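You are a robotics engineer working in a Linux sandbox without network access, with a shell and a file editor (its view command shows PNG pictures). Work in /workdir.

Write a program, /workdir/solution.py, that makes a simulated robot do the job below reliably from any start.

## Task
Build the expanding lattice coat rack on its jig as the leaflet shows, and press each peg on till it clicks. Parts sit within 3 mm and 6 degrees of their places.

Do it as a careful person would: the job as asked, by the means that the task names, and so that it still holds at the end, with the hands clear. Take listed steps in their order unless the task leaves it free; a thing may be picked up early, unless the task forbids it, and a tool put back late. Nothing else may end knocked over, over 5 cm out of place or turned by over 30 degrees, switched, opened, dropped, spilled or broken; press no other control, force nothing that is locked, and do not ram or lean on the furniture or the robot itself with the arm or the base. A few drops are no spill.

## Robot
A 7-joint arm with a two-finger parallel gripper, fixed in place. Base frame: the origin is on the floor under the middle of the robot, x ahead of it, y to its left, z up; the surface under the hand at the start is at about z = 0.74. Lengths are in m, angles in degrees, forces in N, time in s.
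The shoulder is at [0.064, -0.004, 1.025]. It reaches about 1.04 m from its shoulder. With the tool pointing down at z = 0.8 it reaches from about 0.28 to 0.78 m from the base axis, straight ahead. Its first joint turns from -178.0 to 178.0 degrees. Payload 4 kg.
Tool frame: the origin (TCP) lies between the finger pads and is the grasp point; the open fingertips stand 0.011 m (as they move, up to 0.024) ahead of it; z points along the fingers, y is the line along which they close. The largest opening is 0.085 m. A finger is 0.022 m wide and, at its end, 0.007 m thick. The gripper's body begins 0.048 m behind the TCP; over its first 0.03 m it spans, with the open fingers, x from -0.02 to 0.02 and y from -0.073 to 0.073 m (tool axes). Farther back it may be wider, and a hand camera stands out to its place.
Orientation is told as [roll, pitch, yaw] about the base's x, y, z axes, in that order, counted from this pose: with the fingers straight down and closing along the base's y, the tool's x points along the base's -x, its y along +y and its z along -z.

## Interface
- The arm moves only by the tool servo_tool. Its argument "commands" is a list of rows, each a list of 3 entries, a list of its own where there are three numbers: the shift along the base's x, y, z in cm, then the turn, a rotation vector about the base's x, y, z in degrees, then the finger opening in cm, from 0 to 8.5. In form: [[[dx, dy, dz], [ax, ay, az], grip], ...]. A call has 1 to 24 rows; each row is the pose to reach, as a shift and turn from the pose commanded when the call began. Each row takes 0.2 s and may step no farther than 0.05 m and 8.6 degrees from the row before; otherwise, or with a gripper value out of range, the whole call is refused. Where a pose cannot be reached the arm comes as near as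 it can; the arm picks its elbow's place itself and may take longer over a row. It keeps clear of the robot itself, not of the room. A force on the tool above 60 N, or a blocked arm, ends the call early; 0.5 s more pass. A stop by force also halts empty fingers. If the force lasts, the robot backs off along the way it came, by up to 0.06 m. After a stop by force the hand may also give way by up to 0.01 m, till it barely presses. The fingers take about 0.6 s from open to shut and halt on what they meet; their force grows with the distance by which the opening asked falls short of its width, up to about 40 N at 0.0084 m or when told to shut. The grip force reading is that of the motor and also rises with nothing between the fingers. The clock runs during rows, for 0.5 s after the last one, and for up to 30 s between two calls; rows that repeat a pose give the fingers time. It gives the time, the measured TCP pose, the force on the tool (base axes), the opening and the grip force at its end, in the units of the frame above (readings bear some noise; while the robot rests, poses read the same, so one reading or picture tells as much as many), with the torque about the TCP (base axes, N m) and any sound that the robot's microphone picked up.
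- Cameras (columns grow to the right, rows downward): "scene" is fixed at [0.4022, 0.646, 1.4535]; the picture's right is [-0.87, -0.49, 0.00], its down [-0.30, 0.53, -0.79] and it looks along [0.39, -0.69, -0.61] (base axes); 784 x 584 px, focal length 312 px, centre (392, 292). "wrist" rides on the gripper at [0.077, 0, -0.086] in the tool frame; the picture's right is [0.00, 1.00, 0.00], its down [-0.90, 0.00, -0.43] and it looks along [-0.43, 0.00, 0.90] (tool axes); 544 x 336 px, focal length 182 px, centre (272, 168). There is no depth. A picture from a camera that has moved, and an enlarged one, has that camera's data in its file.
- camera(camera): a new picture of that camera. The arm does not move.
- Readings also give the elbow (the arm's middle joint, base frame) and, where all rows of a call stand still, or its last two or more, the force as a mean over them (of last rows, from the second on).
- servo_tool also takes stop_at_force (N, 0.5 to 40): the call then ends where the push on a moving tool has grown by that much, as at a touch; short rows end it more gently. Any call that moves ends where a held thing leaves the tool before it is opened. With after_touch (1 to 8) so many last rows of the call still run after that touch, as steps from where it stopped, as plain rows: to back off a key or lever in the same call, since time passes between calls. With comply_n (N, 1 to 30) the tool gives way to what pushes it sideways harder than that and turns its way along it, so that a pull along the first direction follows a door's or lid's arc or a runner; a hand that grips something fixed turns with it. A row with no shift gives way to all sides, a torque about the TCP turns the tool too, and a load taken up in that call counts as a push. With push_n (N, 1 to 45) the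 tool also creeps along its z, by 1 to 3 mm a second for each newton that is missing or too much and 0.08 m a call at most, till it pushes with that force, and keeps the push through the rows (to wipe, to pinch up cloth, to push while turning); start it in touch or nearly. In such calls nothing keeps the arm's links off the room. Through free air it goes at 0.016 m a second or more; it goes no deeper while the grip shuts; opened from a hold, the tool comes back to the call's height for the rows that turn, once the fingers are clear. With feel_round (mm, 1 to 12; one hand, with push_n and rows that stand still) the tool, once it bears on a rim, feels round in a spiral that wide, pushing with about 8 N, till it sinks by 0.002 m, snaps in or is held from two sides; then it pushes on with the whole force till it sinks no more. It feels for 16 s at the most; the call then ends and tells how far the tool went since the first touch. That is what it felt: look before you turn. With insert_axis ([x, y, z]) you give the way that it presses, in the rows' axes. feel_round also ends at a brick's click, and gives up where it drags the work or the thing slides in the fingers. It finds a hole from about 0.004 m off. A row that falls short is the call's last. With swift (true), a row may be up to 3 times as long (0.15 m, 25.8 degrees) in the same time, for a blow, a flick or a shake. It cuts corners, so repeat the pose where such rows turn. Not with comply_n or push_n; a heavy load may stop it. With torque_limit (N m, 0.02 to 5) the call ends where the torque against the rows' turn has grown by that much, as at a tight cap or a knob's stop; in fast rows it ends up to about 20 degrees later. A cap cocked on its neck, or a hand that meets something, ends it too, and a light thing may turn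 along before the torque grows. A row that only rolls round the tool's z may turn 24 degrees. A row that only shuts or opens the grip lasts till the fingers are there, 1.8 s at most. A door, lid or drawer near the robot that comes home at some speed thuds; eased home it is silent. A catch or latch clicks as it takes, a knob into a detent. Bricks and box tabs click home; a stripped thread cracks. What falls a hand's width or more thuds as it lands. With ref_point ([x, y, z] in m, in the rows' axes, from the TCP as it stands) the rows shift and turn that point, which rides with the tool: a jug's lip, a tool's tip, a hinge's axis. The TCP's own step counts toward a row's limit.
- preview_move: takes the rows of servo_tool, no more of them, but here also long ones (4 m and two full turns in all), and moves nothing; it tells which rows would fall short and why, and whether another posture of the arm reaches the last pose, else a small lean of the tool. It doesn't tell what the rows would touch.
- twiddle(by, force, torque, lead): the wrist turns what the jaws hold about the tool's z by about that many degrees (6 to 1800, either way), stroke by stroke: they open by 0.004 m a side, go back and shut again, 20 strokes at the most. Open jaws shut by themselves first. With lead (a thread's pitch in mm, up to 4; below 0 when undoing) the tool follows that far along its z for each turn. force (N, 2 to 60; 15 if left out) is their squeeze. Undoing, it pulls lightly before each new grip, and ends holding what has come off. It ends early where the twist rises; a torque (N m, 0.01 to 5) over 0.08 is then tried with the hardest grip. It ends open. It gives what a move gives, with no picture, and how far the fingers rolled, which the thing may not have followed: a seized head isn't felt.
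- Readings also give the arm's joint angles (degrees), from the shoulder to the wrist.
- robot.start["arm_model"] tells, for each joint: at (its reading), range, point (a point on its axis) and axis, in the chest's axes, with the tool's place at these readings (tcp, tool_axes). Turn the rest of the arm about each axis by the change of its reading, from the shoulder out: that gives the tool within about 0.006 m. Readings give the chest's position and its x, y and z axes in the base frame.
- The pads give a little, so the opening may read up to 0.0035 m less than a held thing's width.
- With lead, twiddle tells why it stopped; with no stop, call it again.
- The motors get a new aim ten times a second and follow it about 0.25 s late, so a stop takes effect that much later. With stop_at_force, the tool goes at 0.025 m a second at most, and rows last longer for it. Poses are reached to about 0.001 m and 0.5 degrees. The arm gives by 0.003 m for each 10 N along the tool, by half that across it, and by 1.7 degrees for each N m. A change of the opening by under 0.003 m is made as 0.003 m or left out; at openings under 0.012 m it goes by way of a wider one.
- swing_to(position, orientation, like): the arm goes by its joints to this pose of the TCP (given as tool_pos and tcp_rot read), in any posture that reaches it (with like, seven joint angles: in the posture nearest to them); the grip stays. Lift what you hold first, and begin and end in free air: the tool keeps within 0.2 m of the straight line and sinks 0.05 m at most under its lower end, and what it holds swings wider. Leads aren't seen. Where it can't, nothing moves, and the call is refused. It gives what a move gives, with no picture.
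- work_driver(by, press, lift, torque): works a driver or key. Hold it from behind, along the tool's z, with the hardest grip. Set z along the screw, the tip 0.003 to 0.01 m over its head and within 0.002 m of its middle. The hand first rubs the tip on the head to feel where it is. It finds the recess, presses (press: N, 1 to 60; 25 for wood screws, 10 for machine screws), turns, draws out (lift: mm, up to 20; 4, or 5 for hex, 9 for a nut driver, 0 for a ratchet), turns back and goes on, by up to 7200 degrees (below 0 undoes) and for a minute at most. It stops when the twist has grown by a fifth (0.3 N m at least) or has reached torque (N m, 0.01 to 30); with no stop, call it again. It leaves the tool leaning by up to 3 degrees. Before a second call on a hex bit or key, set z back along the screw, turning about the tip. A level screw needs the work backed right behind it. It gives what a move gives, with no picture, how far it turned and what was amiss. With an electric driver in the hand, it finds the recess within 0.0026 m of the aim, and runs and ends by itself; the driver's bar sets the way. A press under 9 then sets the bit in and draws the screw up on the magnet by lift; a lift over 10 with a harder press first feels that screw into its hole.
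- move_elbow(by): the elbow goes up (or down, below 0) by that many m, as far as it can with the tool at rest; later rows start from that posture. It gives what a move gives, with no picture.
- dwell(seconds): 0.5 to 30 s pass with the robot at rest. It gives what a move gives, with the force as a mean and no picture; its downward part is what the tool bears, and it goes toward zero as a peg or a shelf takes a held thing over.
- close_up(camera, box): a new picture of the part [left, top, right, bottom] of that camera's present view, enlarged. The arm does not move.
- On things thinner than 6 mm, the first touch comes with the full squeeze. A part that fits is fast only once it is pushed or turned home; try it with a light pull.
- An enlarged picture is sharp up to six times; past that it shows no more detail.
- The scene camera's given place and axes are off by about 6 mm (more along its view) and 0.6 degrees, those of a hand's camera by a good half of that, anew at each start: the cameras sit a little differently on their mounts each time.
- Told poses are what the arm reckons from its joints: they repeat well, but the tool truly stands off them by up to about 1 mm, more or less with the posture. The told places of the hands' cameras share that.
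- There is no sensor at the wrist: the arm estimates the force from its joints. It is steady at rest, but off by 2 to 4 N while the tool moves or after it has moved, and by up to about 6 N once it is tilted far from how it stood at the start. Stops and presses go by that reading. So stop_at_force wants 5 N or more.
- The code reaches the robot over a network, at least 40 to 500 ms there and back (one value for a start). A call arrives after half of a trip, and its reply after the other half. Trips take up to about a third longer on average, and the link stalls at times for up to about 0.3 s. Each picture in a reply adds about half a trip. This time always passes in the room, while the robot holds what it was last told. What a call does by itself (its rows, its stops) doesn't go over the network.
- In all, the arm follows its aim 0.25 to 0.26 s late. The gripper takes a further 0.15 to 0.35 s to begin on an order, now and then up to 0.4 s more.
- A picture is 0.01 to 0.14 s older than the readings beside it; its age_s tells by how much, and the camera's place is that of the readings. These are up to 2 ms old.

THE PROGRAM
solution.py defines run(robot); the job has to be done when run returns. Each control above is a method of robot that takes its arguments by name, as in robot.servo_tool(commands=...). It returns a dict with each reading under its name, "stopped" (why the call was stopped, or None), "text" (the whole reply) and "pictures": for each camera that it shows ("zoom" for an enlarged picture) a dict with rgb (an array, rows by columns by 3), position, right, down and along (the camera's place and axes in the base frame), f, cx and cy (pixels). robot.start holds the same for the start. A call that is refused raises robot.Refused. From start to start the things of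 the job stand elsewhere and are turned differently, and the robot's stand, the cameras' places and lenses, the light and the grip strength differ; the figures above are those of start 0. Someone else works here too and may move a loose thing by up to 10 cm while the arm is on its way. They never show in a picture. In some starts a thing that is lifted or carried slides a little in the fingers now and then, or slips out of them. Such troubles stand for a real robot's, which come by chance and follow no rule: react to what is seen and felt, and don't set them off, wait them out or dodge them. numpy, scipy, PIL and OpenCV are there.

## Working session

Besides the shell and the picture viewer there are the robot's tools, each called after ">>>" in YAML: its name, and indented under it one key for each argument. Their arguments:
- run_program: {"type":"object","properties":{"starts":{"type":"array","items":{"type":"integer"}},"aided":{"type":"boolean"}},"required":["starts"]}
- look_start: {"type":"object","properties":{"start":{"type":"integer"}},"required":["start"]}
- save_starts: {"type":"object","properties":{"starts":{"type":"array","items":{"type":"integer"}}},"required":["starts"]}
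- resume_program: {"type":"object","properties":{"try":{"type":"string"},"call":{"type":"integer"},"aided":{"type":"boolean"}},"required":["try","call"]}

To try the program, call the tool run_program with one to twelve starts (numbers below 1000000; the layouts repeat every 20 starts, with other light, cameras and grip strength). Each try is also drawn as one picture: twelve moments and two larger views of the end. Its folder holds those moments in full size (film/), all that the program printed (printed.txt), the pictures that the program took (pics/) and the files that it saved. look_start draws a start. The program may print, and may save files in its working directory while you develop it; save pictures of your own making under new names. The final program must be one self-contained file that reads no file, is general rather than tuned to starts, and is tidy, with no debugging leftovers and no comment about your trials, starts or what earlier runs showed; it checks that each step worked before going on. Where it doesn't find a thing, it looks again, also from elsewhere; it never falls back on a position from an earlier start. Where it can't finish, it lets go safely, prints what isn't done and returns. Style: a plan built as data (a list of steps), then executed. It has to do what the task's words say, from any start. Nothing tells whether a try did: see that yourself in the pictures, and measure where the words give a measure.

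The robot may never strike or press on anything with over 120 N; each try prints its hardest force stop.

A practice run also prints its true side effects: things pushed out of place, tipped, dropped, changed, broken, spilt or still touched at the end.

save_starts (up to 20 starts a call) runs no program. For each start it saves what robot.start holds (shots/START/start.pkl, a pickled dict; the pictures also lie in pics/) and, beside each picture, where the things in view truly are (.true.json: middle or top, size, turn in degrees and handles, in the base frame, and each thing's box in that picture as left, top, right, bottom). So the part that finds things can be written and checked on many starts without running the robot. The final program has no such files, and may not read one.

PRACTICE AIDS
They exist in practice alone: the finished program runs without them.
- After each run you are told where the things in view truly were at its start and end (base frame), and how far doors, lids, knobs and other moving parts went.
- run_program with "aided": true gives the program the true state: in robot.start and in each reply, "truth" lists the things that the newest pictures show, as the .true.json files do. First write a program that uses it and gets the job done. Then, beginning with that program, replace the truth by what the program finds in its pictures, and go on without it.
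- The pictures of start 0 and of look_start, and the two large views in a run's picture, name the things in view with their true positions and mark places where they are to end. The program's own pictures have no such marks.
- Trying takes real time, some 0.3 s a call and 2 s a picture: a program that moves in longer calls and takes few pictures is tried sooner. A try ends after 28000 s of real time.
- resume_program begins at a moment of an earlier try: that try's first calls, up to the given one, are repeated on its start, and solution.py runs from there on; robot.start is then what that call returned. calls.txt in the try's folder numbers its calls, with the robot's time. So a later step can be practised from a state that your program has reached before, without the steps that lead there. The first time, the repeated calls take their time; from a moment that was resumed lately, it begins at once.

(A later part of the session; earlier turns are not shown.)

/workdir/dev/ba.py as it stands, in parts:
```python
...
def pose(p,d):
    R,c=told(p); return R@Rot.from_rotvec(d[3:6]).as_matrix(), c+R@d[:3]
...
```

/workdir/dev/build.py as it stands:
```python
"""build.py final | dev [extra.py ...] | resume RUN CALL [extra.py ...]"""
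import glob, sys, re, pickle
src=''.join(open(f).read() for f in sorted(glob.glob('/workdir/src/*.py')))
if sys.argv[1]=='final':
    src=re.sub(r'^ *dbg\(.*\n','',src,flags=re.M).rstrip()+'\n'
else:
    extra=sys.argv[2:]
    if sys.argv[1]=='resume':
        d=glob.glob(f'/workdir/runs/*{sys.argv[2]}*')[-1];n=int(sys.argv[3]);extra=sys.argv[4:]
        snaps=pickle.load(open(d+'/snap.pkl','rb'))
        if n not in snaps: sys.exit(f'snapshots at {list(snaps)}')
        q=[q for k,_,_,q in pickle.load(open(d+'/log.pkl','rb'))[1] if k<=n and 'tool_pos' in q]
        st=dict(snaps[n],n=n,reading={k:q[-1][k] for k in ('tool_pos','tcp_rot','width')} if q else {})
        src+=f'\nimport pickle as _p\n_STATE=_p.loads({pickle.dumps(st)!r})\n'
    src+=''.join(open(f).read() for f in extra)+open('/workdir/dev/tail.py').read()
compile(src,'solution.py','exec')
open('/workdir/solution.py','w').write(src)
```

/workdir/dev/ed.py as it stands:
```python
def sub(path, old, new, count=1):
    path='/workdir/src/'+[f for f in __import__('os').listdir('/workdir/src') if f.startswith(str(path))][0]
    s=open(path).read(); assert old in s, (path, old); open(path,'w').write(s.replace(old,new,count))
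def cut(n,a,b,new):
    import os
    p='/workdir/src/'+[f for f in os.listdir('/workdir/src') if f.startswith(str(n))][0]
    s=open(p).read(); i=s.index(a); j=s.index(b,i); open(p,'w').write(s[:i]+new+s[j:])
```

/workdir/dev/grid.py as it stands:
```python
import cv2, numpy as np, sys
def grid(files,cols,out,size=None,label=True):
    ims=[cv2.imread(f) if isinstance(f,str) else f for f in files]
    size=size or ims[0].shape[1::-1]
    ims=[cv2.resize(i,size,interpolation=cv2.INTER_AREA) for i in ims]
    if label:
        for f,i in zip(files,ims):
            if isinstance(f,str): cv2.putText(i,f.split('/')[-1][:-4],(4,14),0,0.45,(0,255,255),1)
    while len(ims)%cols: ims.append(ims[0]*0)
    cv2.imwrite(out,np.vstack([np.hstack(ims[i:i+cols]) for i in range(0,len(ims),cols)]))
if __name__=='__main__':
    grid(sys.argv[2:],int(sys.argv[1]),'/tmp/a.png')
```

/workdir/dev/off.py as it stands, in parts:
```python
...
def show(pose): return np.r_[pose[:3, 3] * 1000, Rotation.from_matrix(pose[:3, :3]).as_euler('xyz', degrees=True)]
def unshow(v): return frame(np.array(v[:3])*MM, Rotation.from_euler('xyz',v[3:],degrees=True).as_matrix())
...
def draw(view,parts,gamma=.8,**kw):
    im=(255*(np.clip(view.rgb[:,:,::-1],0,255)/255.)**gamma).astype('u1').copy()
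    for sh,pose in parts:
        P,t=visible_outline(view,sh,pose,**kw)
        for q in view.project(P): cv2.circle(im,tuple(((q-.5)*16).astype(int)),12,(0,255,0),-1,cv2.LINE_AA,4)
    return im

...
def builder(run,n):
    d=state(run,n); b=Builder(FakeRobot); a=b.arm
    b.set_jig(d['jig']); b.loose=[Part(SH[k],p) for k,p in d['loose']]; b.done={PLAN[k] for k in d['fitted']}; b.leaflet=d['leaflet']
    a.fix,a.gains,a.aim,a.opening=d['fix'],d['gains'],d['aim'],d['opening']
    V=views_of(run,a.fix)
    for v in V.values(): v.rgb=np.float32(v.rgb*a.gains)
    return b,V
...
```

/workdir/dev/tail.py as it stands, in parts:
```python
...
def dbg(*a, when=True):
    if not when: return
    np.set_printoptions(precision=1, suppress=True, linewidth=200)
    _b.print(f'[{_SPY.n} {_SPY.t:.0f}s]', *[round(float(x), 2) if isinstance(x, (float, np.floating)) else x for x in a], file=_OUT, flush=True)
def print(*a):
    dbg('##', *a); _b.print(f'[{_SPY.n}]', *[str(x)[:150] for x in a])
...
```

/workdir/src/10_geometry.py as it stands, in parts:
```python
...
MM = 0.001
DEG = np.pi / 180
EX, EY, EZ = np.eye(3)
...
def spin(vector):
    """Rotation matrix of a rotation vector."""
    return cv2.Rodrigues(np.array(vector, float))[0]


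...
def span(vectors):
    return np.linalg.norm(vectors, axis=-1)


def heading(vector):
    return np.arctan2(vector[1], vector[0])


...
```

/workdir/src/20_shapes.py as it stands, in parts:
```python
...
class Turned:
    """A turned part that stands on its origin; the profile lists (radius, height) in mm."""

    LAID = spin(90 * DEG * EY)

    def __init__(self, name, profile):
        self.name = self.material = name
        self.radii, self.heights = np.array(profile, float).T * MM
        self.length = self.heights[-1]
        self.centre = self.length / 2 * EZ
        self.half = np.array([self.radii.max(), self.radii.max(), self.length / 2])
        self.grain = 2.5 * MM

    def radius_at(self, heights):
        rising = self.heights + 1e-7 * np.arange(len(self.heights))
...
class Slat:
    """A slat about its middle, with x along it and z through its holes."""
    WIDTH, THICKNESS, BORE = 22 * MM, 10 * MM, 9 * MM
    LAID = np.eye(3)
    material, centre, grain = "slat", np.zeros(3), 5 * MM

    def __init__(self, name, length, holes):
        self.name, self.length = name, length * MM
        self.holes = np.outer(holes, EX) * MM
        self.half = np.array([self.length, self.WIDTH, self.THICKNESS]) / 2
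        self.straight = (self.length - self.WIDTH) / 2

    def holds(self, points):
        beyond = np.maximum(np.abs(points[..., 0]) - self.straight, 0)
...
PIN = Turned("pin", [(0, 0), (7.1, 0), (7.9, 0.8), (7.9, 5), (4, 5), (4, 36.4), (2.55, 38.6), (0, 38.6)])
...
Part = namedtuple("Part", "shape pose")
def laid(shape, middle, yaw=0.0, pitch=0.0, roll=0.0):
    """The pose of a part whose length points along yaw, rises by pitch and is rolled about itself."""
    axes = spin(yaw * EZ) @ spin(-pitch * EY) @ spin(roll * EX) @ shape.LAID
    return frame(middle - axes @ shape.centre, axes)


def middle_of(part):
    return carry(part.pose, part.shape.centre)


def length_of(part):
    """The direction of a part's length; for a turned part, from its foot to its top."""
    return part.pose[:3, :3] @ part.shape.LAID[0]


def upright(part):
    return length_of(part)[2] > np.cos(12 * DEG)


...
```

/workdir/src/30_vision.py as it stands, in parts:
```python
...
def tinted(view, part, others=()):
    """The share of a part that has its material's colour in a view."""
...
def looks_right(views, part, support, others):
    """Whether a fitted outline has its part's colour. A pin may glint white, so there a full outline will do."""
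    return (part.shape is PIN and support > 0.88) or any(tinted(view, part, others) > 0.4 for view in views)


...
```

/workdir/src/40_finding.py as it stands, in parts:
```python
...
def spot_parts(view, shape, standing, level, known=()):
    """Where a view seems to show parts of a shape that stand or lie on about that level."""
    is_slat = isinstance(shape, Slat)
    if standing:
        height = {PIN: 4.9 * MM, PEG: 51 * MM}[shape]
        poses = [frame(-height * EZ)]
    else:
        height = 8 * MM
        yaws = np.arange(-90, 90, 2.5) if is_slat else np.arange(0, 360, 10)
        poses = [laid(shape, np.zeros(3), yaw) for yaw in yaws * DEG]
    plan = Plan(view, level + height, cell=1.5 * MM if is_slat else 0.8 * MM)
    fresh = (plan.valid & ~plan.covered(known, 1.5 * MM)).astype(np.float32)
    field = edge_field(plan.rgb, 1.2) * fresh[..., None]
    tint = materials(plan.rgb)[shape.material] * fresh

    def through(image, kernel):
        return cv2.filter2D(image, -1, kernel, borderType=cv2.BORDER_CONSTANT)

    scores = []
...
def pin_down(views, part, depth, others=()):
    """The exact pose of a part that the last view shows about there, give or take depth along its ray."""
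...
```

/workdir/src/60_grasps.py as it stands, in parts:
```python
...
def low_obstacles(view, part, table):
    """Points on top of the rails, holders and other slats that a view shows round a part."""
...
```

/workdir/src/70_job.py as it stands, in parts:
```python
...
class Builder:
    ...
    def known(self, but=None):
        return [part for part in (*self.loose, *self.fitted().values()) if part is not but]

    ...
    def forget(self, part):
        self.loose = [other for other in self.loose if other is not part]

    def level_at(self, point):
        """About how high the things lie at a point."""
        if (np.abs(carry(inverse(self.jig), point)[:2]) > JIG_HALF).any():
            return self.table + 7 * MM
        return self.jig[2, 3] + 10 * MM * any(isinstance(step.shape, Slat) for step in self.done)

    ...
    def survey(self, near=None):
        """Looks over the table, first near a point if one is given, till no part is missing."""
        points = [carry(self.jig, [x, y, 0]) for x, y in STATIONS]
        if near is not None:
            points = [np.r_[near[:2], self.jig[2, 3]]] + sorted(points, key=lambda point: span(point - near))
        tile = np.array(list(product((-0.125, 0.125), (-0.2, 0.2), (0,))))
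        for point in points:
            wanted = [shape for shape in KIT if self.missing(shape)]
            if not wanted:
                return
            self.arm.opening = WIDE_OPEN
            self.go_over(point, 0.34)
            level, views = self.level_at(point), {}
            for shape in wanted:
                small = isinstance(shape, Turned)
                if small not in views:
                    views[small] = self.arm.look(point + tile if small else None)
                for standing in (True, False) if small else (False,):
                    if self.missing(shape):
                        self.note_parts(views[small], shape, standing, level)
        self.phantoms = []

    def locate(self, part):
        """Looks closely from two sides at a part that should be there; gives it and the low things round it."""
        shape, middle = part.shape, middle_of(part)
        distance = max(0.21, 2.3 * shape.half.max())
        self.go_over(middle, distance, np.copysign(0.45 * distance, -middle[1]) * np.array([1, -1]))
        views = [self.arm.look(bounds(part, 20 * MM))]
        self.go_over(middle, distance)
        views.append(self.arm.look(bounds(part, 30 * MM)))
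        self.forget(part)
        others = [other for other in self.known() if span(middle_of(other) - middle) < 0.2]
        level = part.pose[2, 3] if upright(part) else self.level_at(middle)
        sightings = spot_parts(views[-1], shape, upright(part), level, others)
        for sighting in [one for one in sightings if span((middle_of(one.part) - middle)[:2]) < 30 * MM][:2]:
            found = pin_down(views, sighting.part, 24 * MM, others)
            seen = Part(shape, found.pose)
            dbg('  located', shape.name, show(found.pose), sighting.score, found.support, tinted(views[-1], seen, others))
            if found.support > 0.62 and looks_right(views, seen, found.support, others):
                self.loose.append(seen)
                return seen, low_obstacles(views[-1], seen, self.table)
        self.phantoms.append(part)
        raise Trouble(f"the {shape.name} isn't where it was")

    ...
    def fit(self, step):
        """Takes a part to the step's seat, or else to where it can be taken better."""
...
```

```bash
cd /workdir && awk -F'[][ ]' '$2>=112 && $2<=275' runs/016_start9/dbg.txt | cut -c1-200 | head -120
```

```text
[114 208s] !! stopped in row 5: the held thing left the tool; the commanded pose is now the measured one
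[114 208s] ## Trying to fit the pin at far left: the arm stopped: stopped in row 5: the held thing left the tool; the commanded pose is now the measured one.
[114 208s] fit the pin at far left upset
[116 210s]   in place fit the pin at far left [-0.1 -1.   7.8  5.7 -3.2 -0.2] 0.38 10.23 0.0
[117 210s]   in place fit the pin at middle [0.1 0.4 2.4 0.2 0.6 0. ] 0.85 2.6 1.0
[118 210s]   in place fit the pin at near right [-0.4 -0.1 -0.6  0.1  0.1 -0. ] 0.87 0.72 1.0
[119 210s]   in place fit the pin at far right [-0.1 -0.   1.   0.1  0.1  0. ] 1.0 0.99 1.0
[120 210s]   in place fit the pin at right [-0.1  0.1  0.9 -0.2  0.2 -0. ] 0.82 0.98 1.0
[122 214s]   spotted pin False [ 695.   169.8  769.9 -177.4   85.8    0.7] 0.24 0.76 0.15 False
[122 214s]   spotted pin False [ 689.5  172.7  755.   179.    82.3 -178.8] 0.24 0.72 0.16 False
[124 221s]   spotted pin False [688.1 134.1 759.    2.6  63.6  89.9] 0.41 0.76 0.74 False
[124 221s] fit the pin at far left 
[128 228s]   located pin [689.9 151.3 734.9   0.1  42.   84.2] 0.48 0.53 0.89
[128 228s]   located pin [ 694.6  171.3  756.1 -176.    78.3   -2. ] 0.27 0.48 0.17
[128 228s] ## Trying to fit the pin at far left: the pin isn't where it was.
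[128 228s] fit the pin at far left upset
[130 233s]   in place fit the pin at far left [-0.  -0.9  7.6  5.6 -3.3 -0.2] 0.37 10.09 0.0
[131 233s]   in place fit the pin at middle [0.2 0.4 2.5 0.1 0.4 0. ] 0.87 2.64 1.0
[132 233s]   in place fit the pin at near right [-0.1  0.1  0.3 -0.   0.2 -0. ] 0.76 0.36 1.0
[133 233s]   in place fit the pin at far right [-0.1  0.1  1.   0.1  0.1  0. ] 1.0 1.04 1.0
[134 233s]   in place fit the pin at right [-0.2  0.2  0.8 -0.2  0.2 -0. ] 0.85 0.88 1.0
[136 237s]   spotted pin True [695.2 183.1 744.3  -0.   -0.    0. ] 0.3 0.72 0.59 False
[136 237s] fit the pin at far left 
[140 242s]   located pin [709.6 192.6 751.8  -0.    0.   -0. ] 0.34 0.28 0.0
[140 242s]   located pin [692.2 182.9 715.3   0.   -0.   -0. ] 0.31 0.35 0.95
[140 242s] ## Trying to fit the pin at far left: the pin isn't where it was.
[140 242s] fit the pin at far left upset
[142 245s]   in place fit the pin at far left [ 0.1 -0.9  7.3  5.6 -3.7 -0.2] 0.37 9.88 0.0
[143 245s]   in place fit the pin at middle [0.3 0.4 2.3 0.2 0.4 0. ] 0.87 2.51 1.0
[144 245s]   in place fit the pin at near right [-0.3 -0.1 -0.6  0.1  0.2 -0. ] 0.86 0.68 1.0
[145 245s]   in place fit the pin at far right [-0.  -0.   0.8  0.1  0.1  0. ] 1.0 0.86 1.0
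[146 245s]   in place fit the pin at right [-0.1  0.1  0.5 -0.1  0.1 -0. ] 0.84 0.6 1.0
[148 250s]   spotted pin True [618.  193.1 751.4   0.   -0.   -0. ] 0.36 0.73 0.0 False
[148 250s]   spotted pin True [662.8 193.  754.8   0.1   0.    0. ] 0.36 0.74 0.0 False
[148 250s]   spotted pin True [708.8 193.2 747.5   0.   -0.   -0. ] 0.32 0.74 0.0 False
[150 254s]   spotted pin False [ 692.2  137.9  746.5 -179.5   71.4  -90. ] 0.38 0.71 0.54 False
[150 254s] fit the pin at far left 
[154 262s]   located pin [690.4 142.8 758.8 177.2  81.4 -96. ] 0.48 0.5 0.77
[154 262s]   located pin [693.  173.2 756.6 -26.4  88.  153.7] 0.27 0.51 0.14
[154 262s] ## Trying to fit the pin at far left: the pin isn't where it was.
[154 262s] fit the pin at far left upset
[156 267s]   in place fit the pin at far left [-0.  -0.7  7.6  5.7 -3.5 -0.2] 0.39 10.1 0.0
[157 267s]   in place fit the pin at middle [0.2 0.6 2.6 0.3 0.7 0. ] 0.9 2.79 1.0
[158 267s]   in place fit the pin at near right [-0.3  0.2 -0.6  0.1  0.1 -0. ] 0.85 0.73 1.0
[159 267s]   in place fit the pin at far right [-0.   0.3  0.9  0.1  0.1  0. ] 1.0 0.92 1.0
[160 267s]   in place fit the pin at right [-0.2  0.2  0.4 -0.1  0.2 -0. ] 0.84 0.48 1.0
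[162 271s]   spotted pin True [648.5 111.8 750.    0.   -0.   -0. ] 0.31 0.73 0.0 False
[166 283s]   spotted pin False [688.  135.  756.8   3.6  62.8  89.9] 0.42 0.76 0.74 True
[166 283s]   spotted pin False [689.6 165.6 767.4  16.   86.9   9.2] 0.34 0.71 0.14 False
[166 283s]   spotted pin False [ 692.8  182.7  766.2 -177.4   38.5   90.3] 0.32 0.78 0.94 False
[166 283s] fit the pin at far left 
[170 292s]   located pin [689.7 144.1 741.8  -2.1  71.5  83.1] 0.46 0.48 0.86
[170 292s]   located pin [ 694.6  170.4  757.8 -175.7   79.5   -1.3] 0.25 0.47 0.17
[170 292s] ## Trying to fit the pin at far left: the pin isn't where it was.
[170 292s] fit the pin at far left upset
[172 297s]   in place fit the pin at far left [-0.1 -0.7  6.5  3.7 -3.3 -0.1] 0.39 8.35 0.0
[173 297s]   in place fit the pin at middle [0.2 0.5 2.  0.2 0.3 0. ] 0.9 2.09 1.0
[174 297s]   in place fit the pin at near right [-0.3  0.  -0.6  0.1  0.1 -0. ] 0.84 0.75 1.0
[175 297s]   in place fit the pin at far right [-0.1  0.1  0.8  0.1  0.1  0. ] 1.0 0.79 1.0
[176 297s]   in place fit the pin at right [-0.2  0.2  0.4 -0.1  0.1 -0. ] 0.85 0.53 1.0
[178 301s]   spotted pin True [617.1 193.1 750.4   0.   -0.1  -0. ] 0.36 0.73 0.0 False
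[182 312s]   spotted pin False [688.2 133.  760.7   3.2  63.4  89.9] 0.42 0.7 0.71 True
[182 312s]   spotted pin False [ 691.7  163.5  768.7 -178.6   85.9   -1.5] 0.36 0.72 0.15 False
[182 312s]   spotted pin False [694.9 191.5 752.2 158.8  81.9  61.8] 0.34 0.71 0.94 True
[186 324s]   spotted pin True [730.1 340.9 747.8   0.    0.    0. ] 0.16 0.74 0.0 True
[188 328s]   spotted pin True [922.1 116.9 748.3  -0.   -0.   -0. ] 0.22 0.72 0.0 False
[188 328s]   spotted pin False [691.9 147.9 749.8 174.9  83.9 -90.4] 0.49 0.72 0.82 True
[188 328s]   spotted pin False [686.2 194.  736.5   8.   74.  -75.1] 0.35 0.76 0.93 True
[204 368s] fit the pin at far left 
[208 376s]   located pin [595.  237.5 747.8   0.1   0.1   0. ] 0.58 0.92 0.45
[208 376s]   grasp [595.1 237.4 792.2 180.    0.    0. ] held [  -0.    -0.1   44.4 -179.9   -0.1    0. ] 18.0
[210 378s]   still [ 0.3  0.1  0.  -0.   0.1 -0. ] 0.85
[213 383s]   gripped 8.0 [ 0.1  0.4 -0.   0.3  0.  -0.1]
[217 388s]   as held [ 0.5  0.4 -0.1  0.2  0.2  0. ] 0.94
[217 388s]   in hand [ 0.5  0.4 -0.1  0.2  0.2  0. ] 0.94 8.0
[217 388s]   mate [0.2 0. ] 1.0
[219 392s]   down [ 0.4  0.2  0.3  0.2 -0.2  0.1] [-2.4 -1.5 -0.5]
[222 395s]   in place fit the pin at far left [1.3 0.6 2.4 0.2 0.6 0. ] 0.88 3.01 1.0
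[222 395s] fit the pin at near left 
[226 399s]   located pin [733.1 237.5 747.4   0.1   0.1   0. ] 0.79 0.92 1.0
[226 399s]   grasp [731.8 237.4 792.6 180.   -5.    0. ] held [  -2.7   -0.    45.2 -179.9   -5.1    0. ] 18.0
[228 402s]   still [ 0.3  0.1  0.1 -0.   0.  -0. ] 0.89
[231 406s]   gripped 8.0 [0.4 0.  0.7 0.1 0.  0.1]
[236 413s]   as held [ 0.3  0.9 -0.2 -0.1  0.2 -0. ] 0.94
[236 413s]   in hand [ 0.3  0.9 -0.2 -0.1  0.2 -0. ] 0.94 8.0
[236 413s]   mate [-0.2 -0.1] 1.0
[238 417s]   down [ 0.6  0.3  0.1  0.  -0.3  0.1] [-2.1  0.  -0.4]
[241 420s]   in place fit the pin at near left [ 0.8 -0.   2.3  0.2  0.3 -0. ] 0.88 2.62 1.0
[241 420s] fit the pin at left 
[241 420s] ## Trying to fit the pin at left: no pin is in sight.
[241 420s] fit the pin at left upset
[243 422s]   in place fit the pin at left [ 0.2 -0.2  3.6  9.2  1.3  0.1] 0.29 7.98 0.0
[244 422s]   in place fit the pin at near left [-0.3  0.6  0.   0.2  0.2  0. ] 0.8 0.67 1.0
[245 422s]   in place fit the pin at far left [-0.2  0.3  1.3  0.2  0.   0. ] 1.0 1.39 1.0
[246 422s]   in place fit the pin at middle [ 0.1  0.6  1.6  0.1  0.3 -0. ] 0.94 1.79 1.0
[247 422s]   in place fit the pin at near right [-0.2  0.2 -0.4  0.1  0.1 -0. ] 0.81 0.49 1.0
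[248 422s]   in place fit the pin at far right [-0.1  0.3  0.8  0.1  0.1  0. ] 1.0 0.9 1.0
[249 422s]   in place fit the pin at right [-0.2  0.3  0.3 -0.1  0.1 -0. ] 0.86 0.52 1.0
[251 427s]   spotted pin True [706.1 190.2 755.9   0.   -0.   -0. ] 0.2 0.71 0.0 False
[251 427s]   spotted pin False [682.5 162.1 780.8 178.3  70.5 -10.2] 0.27 0.76 0.1 False
[253 432s]   spotted pin False [687.6 133.6 759.6   4.2  62.3  89.9] 0.4 0.76 0.75 False
[253 432s] fit the pin at left 
[257 439s]   located pin [693.  182.6 761.7 179.7  60.7  84.5] 0.49 0.91 1.0
[257 439s]   grasp [691.  160.9 768.2 180.    0.   84.8] held [ 21.8   0.    6.5   0.   60.7 180. ] 18.0
[259 446s]   still [-0.1  0.3 -0.   0.1  0.   0. ] 0.97
[262 451s]   gripped 8.0 [-0.2 -0.4 -0.2 -0.1 -0.3  0.2]
[267 459s]   as held [-5.7  0.6  7.5  0.1  5.3  0. ] 0.7
[267 459s]   in hand [-5.7  0.6  7.5  0.1  5.3  0. ] 0.7 8.0
[267 459s]   put down [449.4 -14.9 770.1 180.   24.4  90. ] [449.1  -4.5 748.6  90.  -89.8   0.2]
[271 466s] fit the pin at left 
[275 472s]   located pin [ 449.     0.2  749.  -179.7   82.6   89.7] 0.41 0.92 0.97
[275 472s]   grasp [ 448.7  -35.8  763.6 -180.   -55.    89.4] held [  8.7   0.   37.8 180.   42.4   0. ] 18.0
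```

```bash
cd /workdir && awk -F'[][ ]' '$2>=235 && $2<=320' runs/016_start7/dbg.txt | cut -c1-200 | head -80
```

```text
[235 367s]   as held [ 0.3  0.1 -0.4 -0.1 -0.6  0.3] 1.0
[235 367s]   in hand [ 0.3  0.1 -0.4 -0.1 -0.6  0.3] 1.0 22.0
[237 371s]   down [ 0.3  0.1 -0.1  0.3  0.  -0.1] [ 0.1 -1.2  0.4]
[240 374s]   in place fit the short slat at near right - right [ 0.7  0.2 -0.5 -0.2 -0.1 -0.1] 0.99 0.96 0.99
[240 374s] fit the long slat at near right - middle - far left 
[244 378s]   located long slat [ 751.  -306.3  756.    -0.2    0.1    7.8] 0.77 0.99 0.98
[244 378s]   grasp [ 742.2 -307.5  777.2  180.    -9.9    7.8] held [  5.1   0.   22.4 179.8 -10.    0. ] 32.03
[246 386s]   still [ 0.4 -0.2 -0.   0.   0.  -0. ] 0.99
[249 389s]   gripped 22.0 [-0.2  0.9 -0.1 -0.2 -0.  -0. ]
[254 397s]   as held [-0.1 -1.5 -0.4 -1.3 -0.1 -0. ] 0.94
[254 397s]   in hand [-0.1 -1.5 -0.4 -1.3 -0.1 -0. ] 0.94 22.0
[256 400s]   down [ 0.3  0.6 -0.2 -0.5 -0.3  0.2] [-0.1 -0.5 -1.1]
[259 403s]   in place fit the long slat at near right - middle - far left [ 0.1  0.4 -0.2 -0.3  0.2  0.2] 0.97 1.01 1.0
[259 403s] fit the short slat at near left - left 
[263 408s]   located short slat [ 616.8 -453.9  751.1   36.4    0.     1.2] 0.76 1.0 1.0
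[263 408s]   grasp [ 615.3 -454.   768.6  180.    -5.     1.2] held [  -0.     0.    17.5 -143.6   -5.     0. ] 33.65
[265 412s]   still [-0.   0.2  0.   0.   0.  -0. ] 0.99
[268 416s]   gripped 10.0 [ 0.7  0.3 -2.5 -0.2  0.  -0. ]
[273 424s]   as held [-0.7 -0.6  1.3 -5.5  3.5  1.3] 0.17
[273 424s]   in hand [-10.5   1.4   0.   -0.5   0.2   8.9] 0.32 10.0
[273 424s] ## Putting it down by feel: the short slat can't be made out in the fingers.
[273 424s]   put down [450.4 -26.1 772.5 180.   -5.   90. ] [450.1 -25.  752.5  90.    0.   90. ]
[279 433s] fit the short slat at near left - left 
[283 438s]   located short slat [436.1 -25.  746.2  -0.1  -0.  -90.2] 0.84 0.99 0.97
[283 438s]   grasp [436.1 -25.  765.9 180.    0.   89.8] held [   0.     0.    19.7 -179.9    0.     0. ] 32.01
[286 447s]   still [-0.2  0.3 -0.1  0.   0.  -0. ] 0.99
[289 451s]   gripped 22.0 [ 0.1  0.1 -0.1  0.1  0.3  0.1]
[293 456s]   as held [ 0.5 -0.8 -0.2 -0.9  0.  -0.1] 0.96
[293 456s]   in hand [ 0.5 -0.8 -0.2 -0.9  0.  -0.1] 0.96 22.0
[295 460s]   down [-0.2  0.1  0.2  0.2 -0.  -0.2] [0.6 0.1 0.4]
[298 463s]   in place fit the short slat at near left - left [-0.  -0.  -0.1  0.1  0.4 -0.3] 0.98 0.65 0.99
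[298 463s] fit the short slat at right - far right 
[303 469s]   located short slat [ 820.1 -441.7  754.3   -0.1    7.7   -2.2] 0.79 0.99 0.98
[303 469s]   grasp [ 786.2 -440.4  780.4  180.   -32.3   -2.2] held [ 14.7   0.   40.2 179.9 -40.    0. ] 32.02
[305 472s]   still [ 0.1 -0.2 -0.1 -0.   0.   0. ] 1.0
[308 476s]   gripped 22.0 [ 0.3 -0.4  0.7  0.2 -0.1 -0.2]
[313 484s]   as held [-0.1 -0.3 -0.8 -0.6 -0.9 -0.2] 0.95
[313 484s]   in hand [-0.1 -0.3 -0.8 -0.6 -0.9 -0.2] 0.95 22.0
[315 488s]   down [ 0.3 -0.2  0.5 -0.  -0.5  0.2] [ 0.3  0.4 -1.8]
[318 490s]   in place fit the short slat at right - far right [ 0.4 -0.5 -1.  -0.2 -0.3  0.2] 0.97 1.59 0.99
[318 490s] fit the peg at right 
```

```bash
cd /workdir && python dev/lg.py pics 016_start7 263 265 273 281 283 && python dev/lg.py calls 016_start7 264 279
```

```text
264 servo_tool 5 {} [ 62.3   0.9 -67.6] [0.6159, -0.4537, 0.7969] [0.0, 5.1, -178.9] [0.1, 0.6, -0.3] 0.0332 0.1  
265 close_up
266 servo_tool 3 {} [  0.    0.  -20.3] [0.6149, -0.4534, 0.776] [-0.1, 5.1, -178.8] [0.7, 0.1, -1.0] 0.0332 0.1  
267 servo_tool 2 {'stop_at_force': 12} [ 0.  0. -8.] [0.6154, -0.4537, 0.7687] [0.0, 5.1, -178.9] [0.3, 0.0, -0.9] 0.0332 0.1  
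268 servo_tool 2 {} [0. 0. 0.] [0.6157, -0.4542, 0.7711] [0.2, 5.0, -178.8] [0.2, -1.0, 1.7] 0.01 31.6  
269 servo_tool 3 {} [ 0.  0. 12.] [0.6151, -0.4535, 0.7816] [0.0, 5.1, -178.9] [0.8, 0.5, -1.9] 0.01 32.6  
270 servo_tool 3 {} [ 0.  0. 30.] [0.615, -0.4542, 0.8111] [0.0, 5.1, -178.8] [0.3, -0.1, -1.2] 0.01 31.8  
271 servo_tool 16 {} [-164.8  427.9    0. ] [0.451, -0.0258, 0.811] [0.3, 5.1, -90.0] [0.5, 0.0, -1.7] 0.01 32.1  
272 servo_tool 3 {} [  0.    0.  -13.1] [0.4502, -0.0259, 0.7979] [0.2, 5.2, -90.1] [0.2, -0.4, -2.0] 0.01 31.8  
273 close_up
274 servo_tool 2 {} [  0.   0. -10.] [0.45, -0.0254, 0.7877] [0.2, 5.2, -90.1] [-1.3, -0.4, -1.6] 0.01 32.0  
275 servo_tool 4 {'stop_at_force': 8} [  0.   0. -15.] [0.4504, -0.0254, 0.7725] [0.2, 5.2, -90.1] [-1.0, 0.2, -1.3] 0.01 31.6  
276 servo_tool 2 {} [0. 0. 0.] [0.4503, -0.0254, 0.7726] [0.2, 5.2, -90.1] [-1.2, 0.1, -1.2] 0.038 0.0  
277 servo_tool 1 {} [0.  0.  7.3] [0.45, -0.0255, 0.7808] [0.2, 5.2, -90.1] [0.4, -1.0, -1.7] 0.038 0.1  
278 servo_tool 8 {} [-28.   0.   0.] [0.4229, -0.026, 0.7798] [0.2, 5.2, -90.1] [-1.1, 0.0, -1.3] 0.038 0.0  
279 servo_tool 2 {} [0. 0. 9.] [0.4223, -0.0261, 0.7893] [0.2, 5.2, -90.1] [0.6, 0.2, -1.3] 0.038 0.0  
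```

View /tmp/a.png

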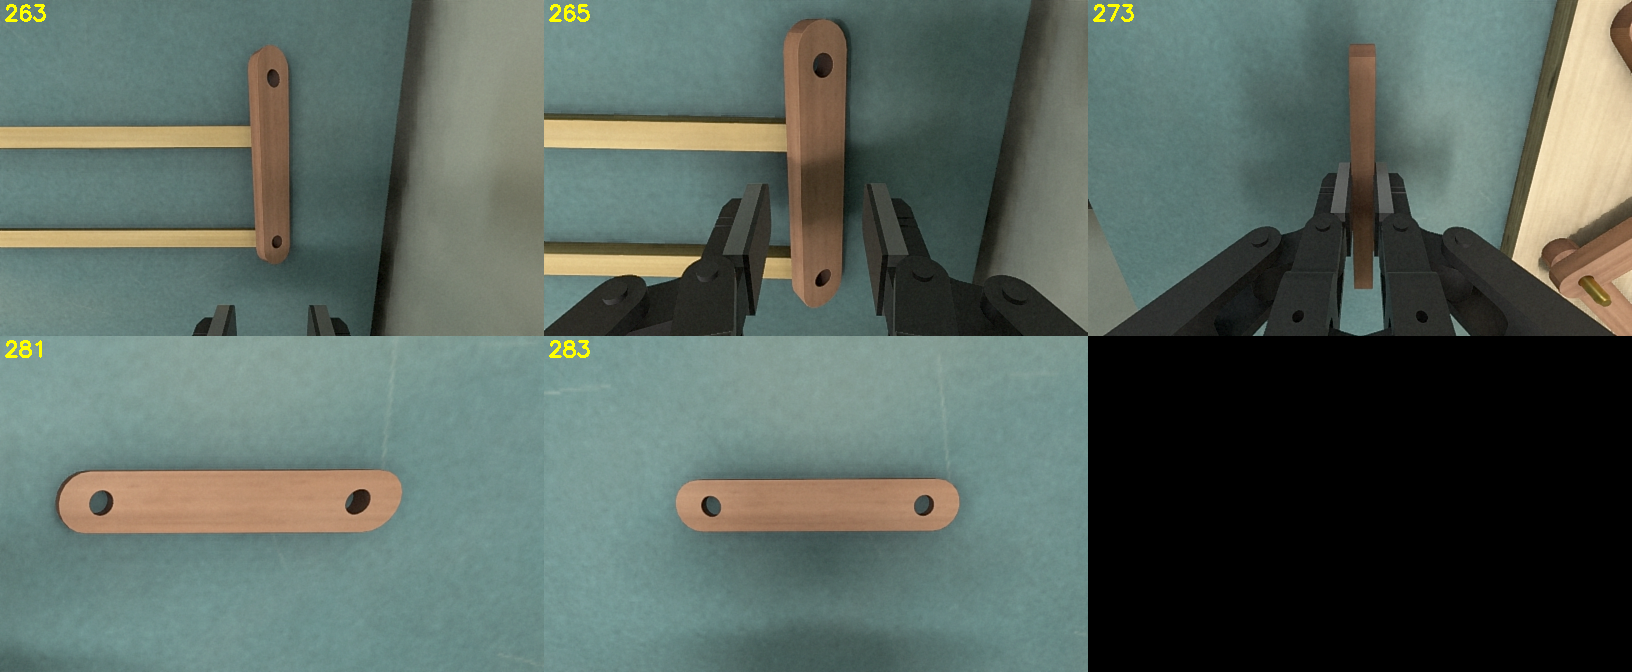

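```bash
cd /workdir && cat > /tmp/t1.py <<'EOF'
exec(open('/workdir/dev/off.py').read())
import time
b,V=builder('016_start9',124)
true=Part(PIN,unshow([693.,182.6,761.7,179.7,60.7,84.5]))
print(middle_of(true)*1000,length_of(true))
ims=[]
for a,c in ((126,128),(152,154),(168,170),(255,257)):
    views=[V[a],V[c]]
    mid=middle_of(true)
    others=[o for o in b.known() if span(middle_of(o)-mid)<0.2 and span(middle_of(o)-mid)>0.02]
    S=spot_parts(views[-1],PIN,False,b.level_at(mid),others)
    for s in S[:3]: print(a,'sight',middle_of(s.part)*1000,length_of(s.part),round(s.score,2))
    print('true support',fit(views,PIN,true.pose,(3,3,3,5,5,.01),others=others).support)
    for flip in (0,1):
        p=S[0].part
        if flip: p=Part(PIN,laid(PIN,middle_of(p),heading(-length_of(p))))
        t=time.time();f=pin_down(views,p,24*MM,others);print('  flip',flip,show(f.pose),f.support,time.time()-t)
    ims+=[draw(v,[true]) for v in views]
grid(ims,4,'/tmp/a.png',size=(408,252))
EOF
python /tmp/t1.py
```

```text
[691.49 165.84 752.26] [-0.08 -0.87 -0.49]
126 sight [692.73 163.06 755.21] [-0. -1.  0.] 0.22
126 sight [710.33 172.66 755.21] [1. 0. 0.] 0.14
true support 0.98125
  flip 0 [ 693.07  182.72  762.22 -179.62   60.72   84.52] 0.98125 1.0575580596923828
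  flip 1 [688.95 142.22 747.54   1.18  77.47  85.35] 0.46794871794871795 0.8937404155731201
152 sight [692.96 163.36 755.21] [-0. -1.  0.] 0.21
152 sight [709.76 172.16 755.21] [1. 0. 0.] 0.14
true support 0.9281767955801105
  flip 0 [693.08 182.74 762.17 179.76  59.89  84.25] 0.9281767955801105 1.0694501399993896
  flip 1 [689.3  146.66 738.2    0.38  60.79  84.33] 0.48 0.9236621856689453
168 sight [692.28 162.68 755.21] [-0. -1.  0.] 0.19
168 sight [709.88 172.28 755.21] [1. 0. 0.] 0.14
true support 0.9506172839506173
  flip 0 [693.1  182.62 762.22 179.45  60.93  83.54] 0.9444444444444444 1.0487008094787598
  flip 1 [688.05 136.66 742.12  -3.77  86.08  79.97] 0.5352112676056338 0.9217052459716797
255 sight [693.09 163.04 755.21] [-0. -1.  0.] 0.22
255 sight [709.89 172.64 755.21] [1. 0. 0.] 0.13
true support 0.9182389937106918
  flip 0 [ 693.06  182.64  761.63 -179.68   60.94   84.61] 0.9 1.0556926727294922
  flip 1 [688.8  142.67 741.58   1.72  79.88  85.62] 0.4666666666666667 0.8899710178375244
```

View /tmp/a.png

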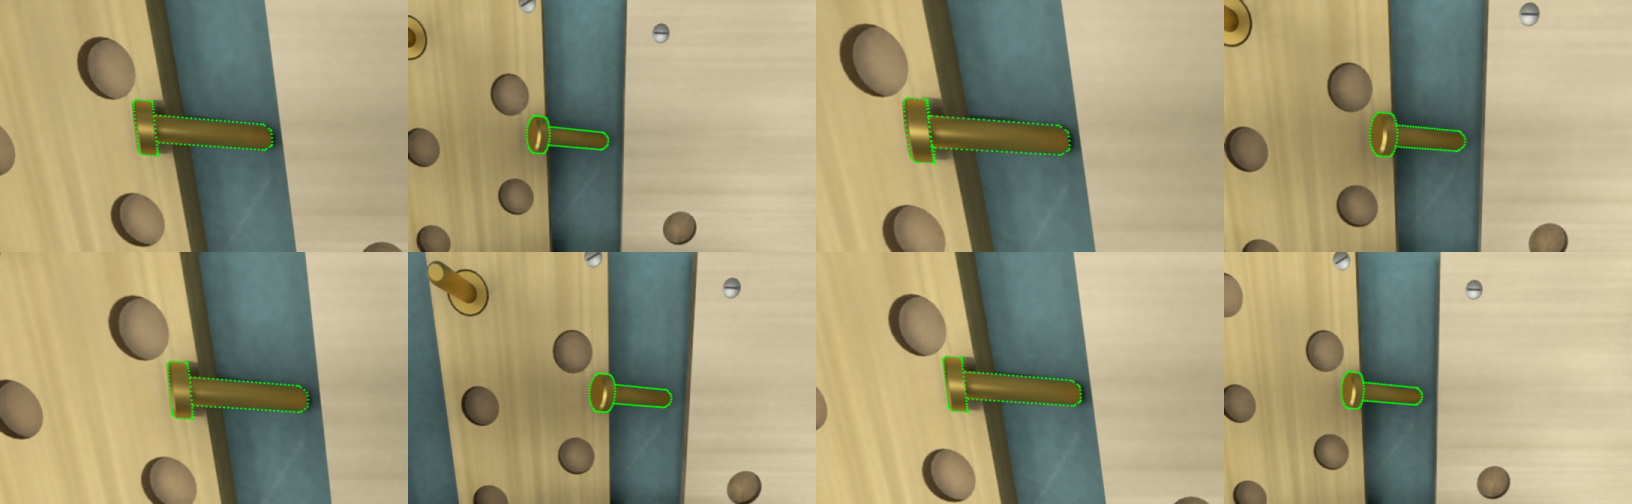

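```bash
cd /workdir && cat > /tmp/t1.py <<'EOF'
exec(open('/workdir/dev/off.py').read())
import time
b,V=builder('016_start9',124)
for p in b.loose: print(p.shape.name,middle_of(p)*1000)
part=b.loose[0]; mid=middle_of(part); b.forget(part)
views=[V[126],V[128]]
others=[o for o in b.known() if span(middle_of(o)-mid)<0.2]
print(b.level_at(mid),b.arm.gains)
for lev in (b.level_at(mid),.747,.75,.755,.76):
  S=spot_parts(views[-1],PIN,False,lev,others)
  for s in S[:3]: print(lev,'sight',middle_of(s.part)*1000,length_of(s.part),round(s.score,2))
EOF
python /tmp/t1.py
```

```text
pin [689.04 151.34 767.61]
long slat [ 684.4  -247.58  753.91]
pin [594.34 237.51 762.87]
long slat [ 685.8  -289.48  754.29]
pin [734.16 237.4  762.72]
short slat [ 590.25 -340.49  753.59]
peg [664.24 303.29 777.27]
peg [618.85 303.26 777.95]
peg [709.86 303.25 777.42]
peg [641.43 347.64 775.67]
peg [687.33 347.43 776.18]
peg [595.33 348.   775.18]
peg [733.4  347.61 775.47]
short slat [ 827.24 -380.93  743.18]
short slat [ 519.78 -436.91  748.94]
short slat [ 745.23 -446.54  765.25]
0.7472057616959067 [1.06 1.   0.98]
0.7472057616959067 sight [691.13 157.46 755.21] [0. 1. 0.] 0.48
0.7472057616959067 sight [675.13 170.26 755.21] [-0.98  0.17  0.  ] 0.27
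0.747 sight [691.08 158.16 755.  ] [0. 1. 0.] 0.48
0.747 sight [675.08 170.16 755.  ] [-0.98  0.17  0.  ] 0.27
0.75 sight [691.01 158.06 758.  ] [0. 1. 0.] 0.49
0.75 sight [675.01 169.26 758.  ] [-0.98  0.17  0.  ] 0.27
0.755 sight [691.43 158.17 763.  ] [0. 1. 0.] 0.48
0.755 sight [674.63 168.57 763.  ] [-0.98  0.17  0.  ] 0.27
0.76 sight [691.04 158.28 768.  ] [0. 1. 0.] 0.48
0.76 sight [675.04 168.68 768.  ] [-0.98  0.17  0.  ] 0.27
```

```bash
cd /workdir && python - <<'EOF'
exec(open('dev/ed.py').read())
sub(40,'''        yaws = np.arange(-90, 90, 2.5) if is_slat else np.arange(0, 360, 10)
        poses = [laid(shape, np.zeros(3), yaw) for yaw in yaws * DEG]
''','''        angles = product(np.arange(-90, 90, 2.5), (0,)) if is_slat else product(range(0, 360, 10), (0, 30, -30))
        poses = [laid(shape, np.zeros(3), yaw * DEG, pitch * DEG) for yaw, pitch in angles]
''')
EOF
cat > /tmp/t1.py <<'EOF'
exec(open('/workdir/dev/off.py').read())
import time
b,V=builder('016_start9',124)
part=b.loose[0]; mid=middle_of(part); b.forget(part)
others=[o for o in b.known() if span(middle_of(o)-mid)<0.2]
for ns in ((122,),(124,),(150,),(166,),(182,),(188,),(251,),(253,),(126,128),(152,154),(168,170),(255,257)):
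  views=[V[n] for n in ns]
  t=time.time();S=spot_parts(views[-1],PIN,False,.747,others);print(ns,len(S),round(time.time()-t,1))
  for s in S[:2]:
    f=pin_down(views,s.part,(24 if len(ns)>1 else 12)*MM,others)
    print('   sight',middle_of(s.part)*1000,length_of(s.part),round(s.score,2),show(f.pose),round(f.support,2))
EOF
python /tmp/t1.py
```

```text
(122,) 9 2.5
   sight [691.79 167.3  755.  ] [-0.   -0.87 -0.5 ] 0.58 [ 692.8   187.07  750.15 -176.8    77.32   88.44] 0.88
   sight [ 574.19 -103.9   755.  ] [-0.43 -0.75 -0.5 ] 0.56 [580.01 -93.08 750.31 179.59  73.39  60.12] 0.95
(124,) 7 2.4
   sight [ 648.49 -169.96  755.  ] [-0.   -0.87  0.5 ] 0.5 [ 648.71 -156.04  759.68  175.72   48.1    81.87] 0.96
   sight [691.69 169.24 755.  ] [-0.15 -0.85 -0.5 ] 0.45 [692.3  179.08 765.74 171.72  72.05  75.23] 0.88
(150,) 1 2.5
   sight [690.67 167.06 755.  ] [-0.15 -0.85 -0.5 ] 0.61 [ 693.77  181.03  752.96 -176.37   60.77   88.26] 0.92
(166,) 7 2.4
   sight [ 647.79 -170.55  755.  ] [-0.   -0.87  0.5 ] 0.5 [ 648.75 -155.58  761.69  176.05   47.68   81.9 ] 0.94
   sight [691.79 169.45 755.  ] [-0.15 -0.85 -0.5 ] 0.46 [693.6  185.61 756.02 172.52  70.03  75.96] 0.87
(182,) 7 2.4
   sight [ 648.7  -170.53  755.  ] [-0.   -0.87  0.5 ] 0.51 [ 649.11 -150.76  774.82  175.4    45.77   81.98] 0.95
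   sight [691.9  169.47 755.  ] [-0.15 -0.85 -0.5 ] 0.46 [693.96 186.46 757.03 176.58  57.29  80.61] 0.97
(188,) 6 2.4
   sight [692.9  157.79 755.  ] [0. 1. 0.] 0.49 [691.34 148.62 748.28 175.13  84.4  -90.51] 0.75
   sight [676.9  172.99 755.  ] [-1.  0.  0.] 0.37 [ 688.49  184.46  735.82  -10.74   65.04 -179.56] 0.73
(251,) 2 2.4
   sight [ 580.49 -102.47  755.  ] [-0.   -0.87  0.5 ] 0.48 [ 580.85  -80.96  779.92 -179.05   45.36   90.04] 0.95
   sight [690.89 167.93 755.  ] [-0.15 -0.85 -0.5 ] 0.47 [695.56 186.39 753.05 177.37  62.08  81.25] 0.97
(253,) 9 2.4
   sight [ 648.39 -170.28  755.  ] [-0.   -0.87  0.5 ] 0.51 [ 648.92 -156.1   760.82 -178.12   47.87   89.82] 0.96
   sight [691.59 168.92 755.  ] [-0.15 -0.85 -0.5 ] 0.45 [693.2  183.32 758.33 168.33  76.59  72.03] 0.85
(126, 128) 2 0.7
   sight [691.88 167.76 755.  ] [-0.   -0.87 -0.5 ] 0.64 [693.02 182.69 762.44 179.94  59.76  84.66] 0.95
   sight [675.08 170.16 755.  ] [-0.98  0.17  0.  ] 0.27 [ 694.6   171.35  756.1  -175.95   78.29   -2.04] 0.48
(152, 154) 2 0.6
   sight [691.31 167.27 755.  ] [-0.   -0.87 -0.5 ] 0.65 [693.07 182.73 762.2  179.73  59.79  84.44] 0.95
   sight [675.31 170.47 755.  ] [-0.98  0.17  0.  ] 0.27 [ 694.67  171.33  756.39 -175.76   79.02   -0.83] 0.46
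(168, 170) 2 0.7
   sight [691.42 166.58 755.  ] [-0.   -0.87 -0.5 ] 0.68 [693.06 182.68 762.15 178.99  60.49  83.67] 0.91
   sight [674.62 168.98 755.  ] [-0.98  0.17  0.  ] 0.25 [ 694.64  170.32  757.98 -175.67   79.58   -1.28] 0.47
(255, 257) 2 0.7
   sight [691.44 166.94 755.  ] [-0.   -0.87 -0.5 ] 0.64 [693.01 182.64 761.68 179.9   60.65  84.66] 0.91
   sight [674.64 170.94 755.  ] [-0.98  0.17  0.  ] 0.27 [ 694.58  171.42  755.21 -176.42   77.92   -2.76] 0.52
```

```bash
cd /workdir && python - <<'EOF'
exec(open('dev/ed.py').read())
sub(20,'''    LAID = spin(90 * DEG * EY)

''','''    LAID = spin(90 * DEG * EY)
    MAY_STAND = (True, False)

''')
sub(20,'''    LAID = np.eye(3)
''','''    LAID = np.eye(3)
    MAY_STAND = (False,)
''')
sub(70,'''                for standing in (True, False) if small else (False,):
''','''                for standing in shape.MAY_STAND:
''')
cut(70,'''        level = part.pose[2, 3] if upright(part) else self.level_at(middle)
''','''        self.phantoms.append(part)''','''        level = part.pose[2, 3] if upright(part) else self.level_at(middle)
        for standing in sorted(shape.MAY_STAND, key=lambda standing: standing != upright(part)):
            sightings = spot_parts(views[-1], shape, standing, level, others)
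            for sighting in [one for one in sightings if span((middle_of(one.part) - middle)[:2]) < 30 * MM][:2]:
                found = pin_down(views, sighting.part, 24 * MM, others)
                seen = Part(shape, found.pose)
                dbg('  located', shape.name, show(found.pose), sighting.score, found.support, tinted(views[-1], seen, others))
                if found.support > 0.62 and looks_right(views, seen, found.support, others):
                    self.loose.append(seen)
                    return seen, low_obstacles(views[-1], seen, self.table)
''')
EOF
python dev/build.py dev
```

```text
(no output)
```

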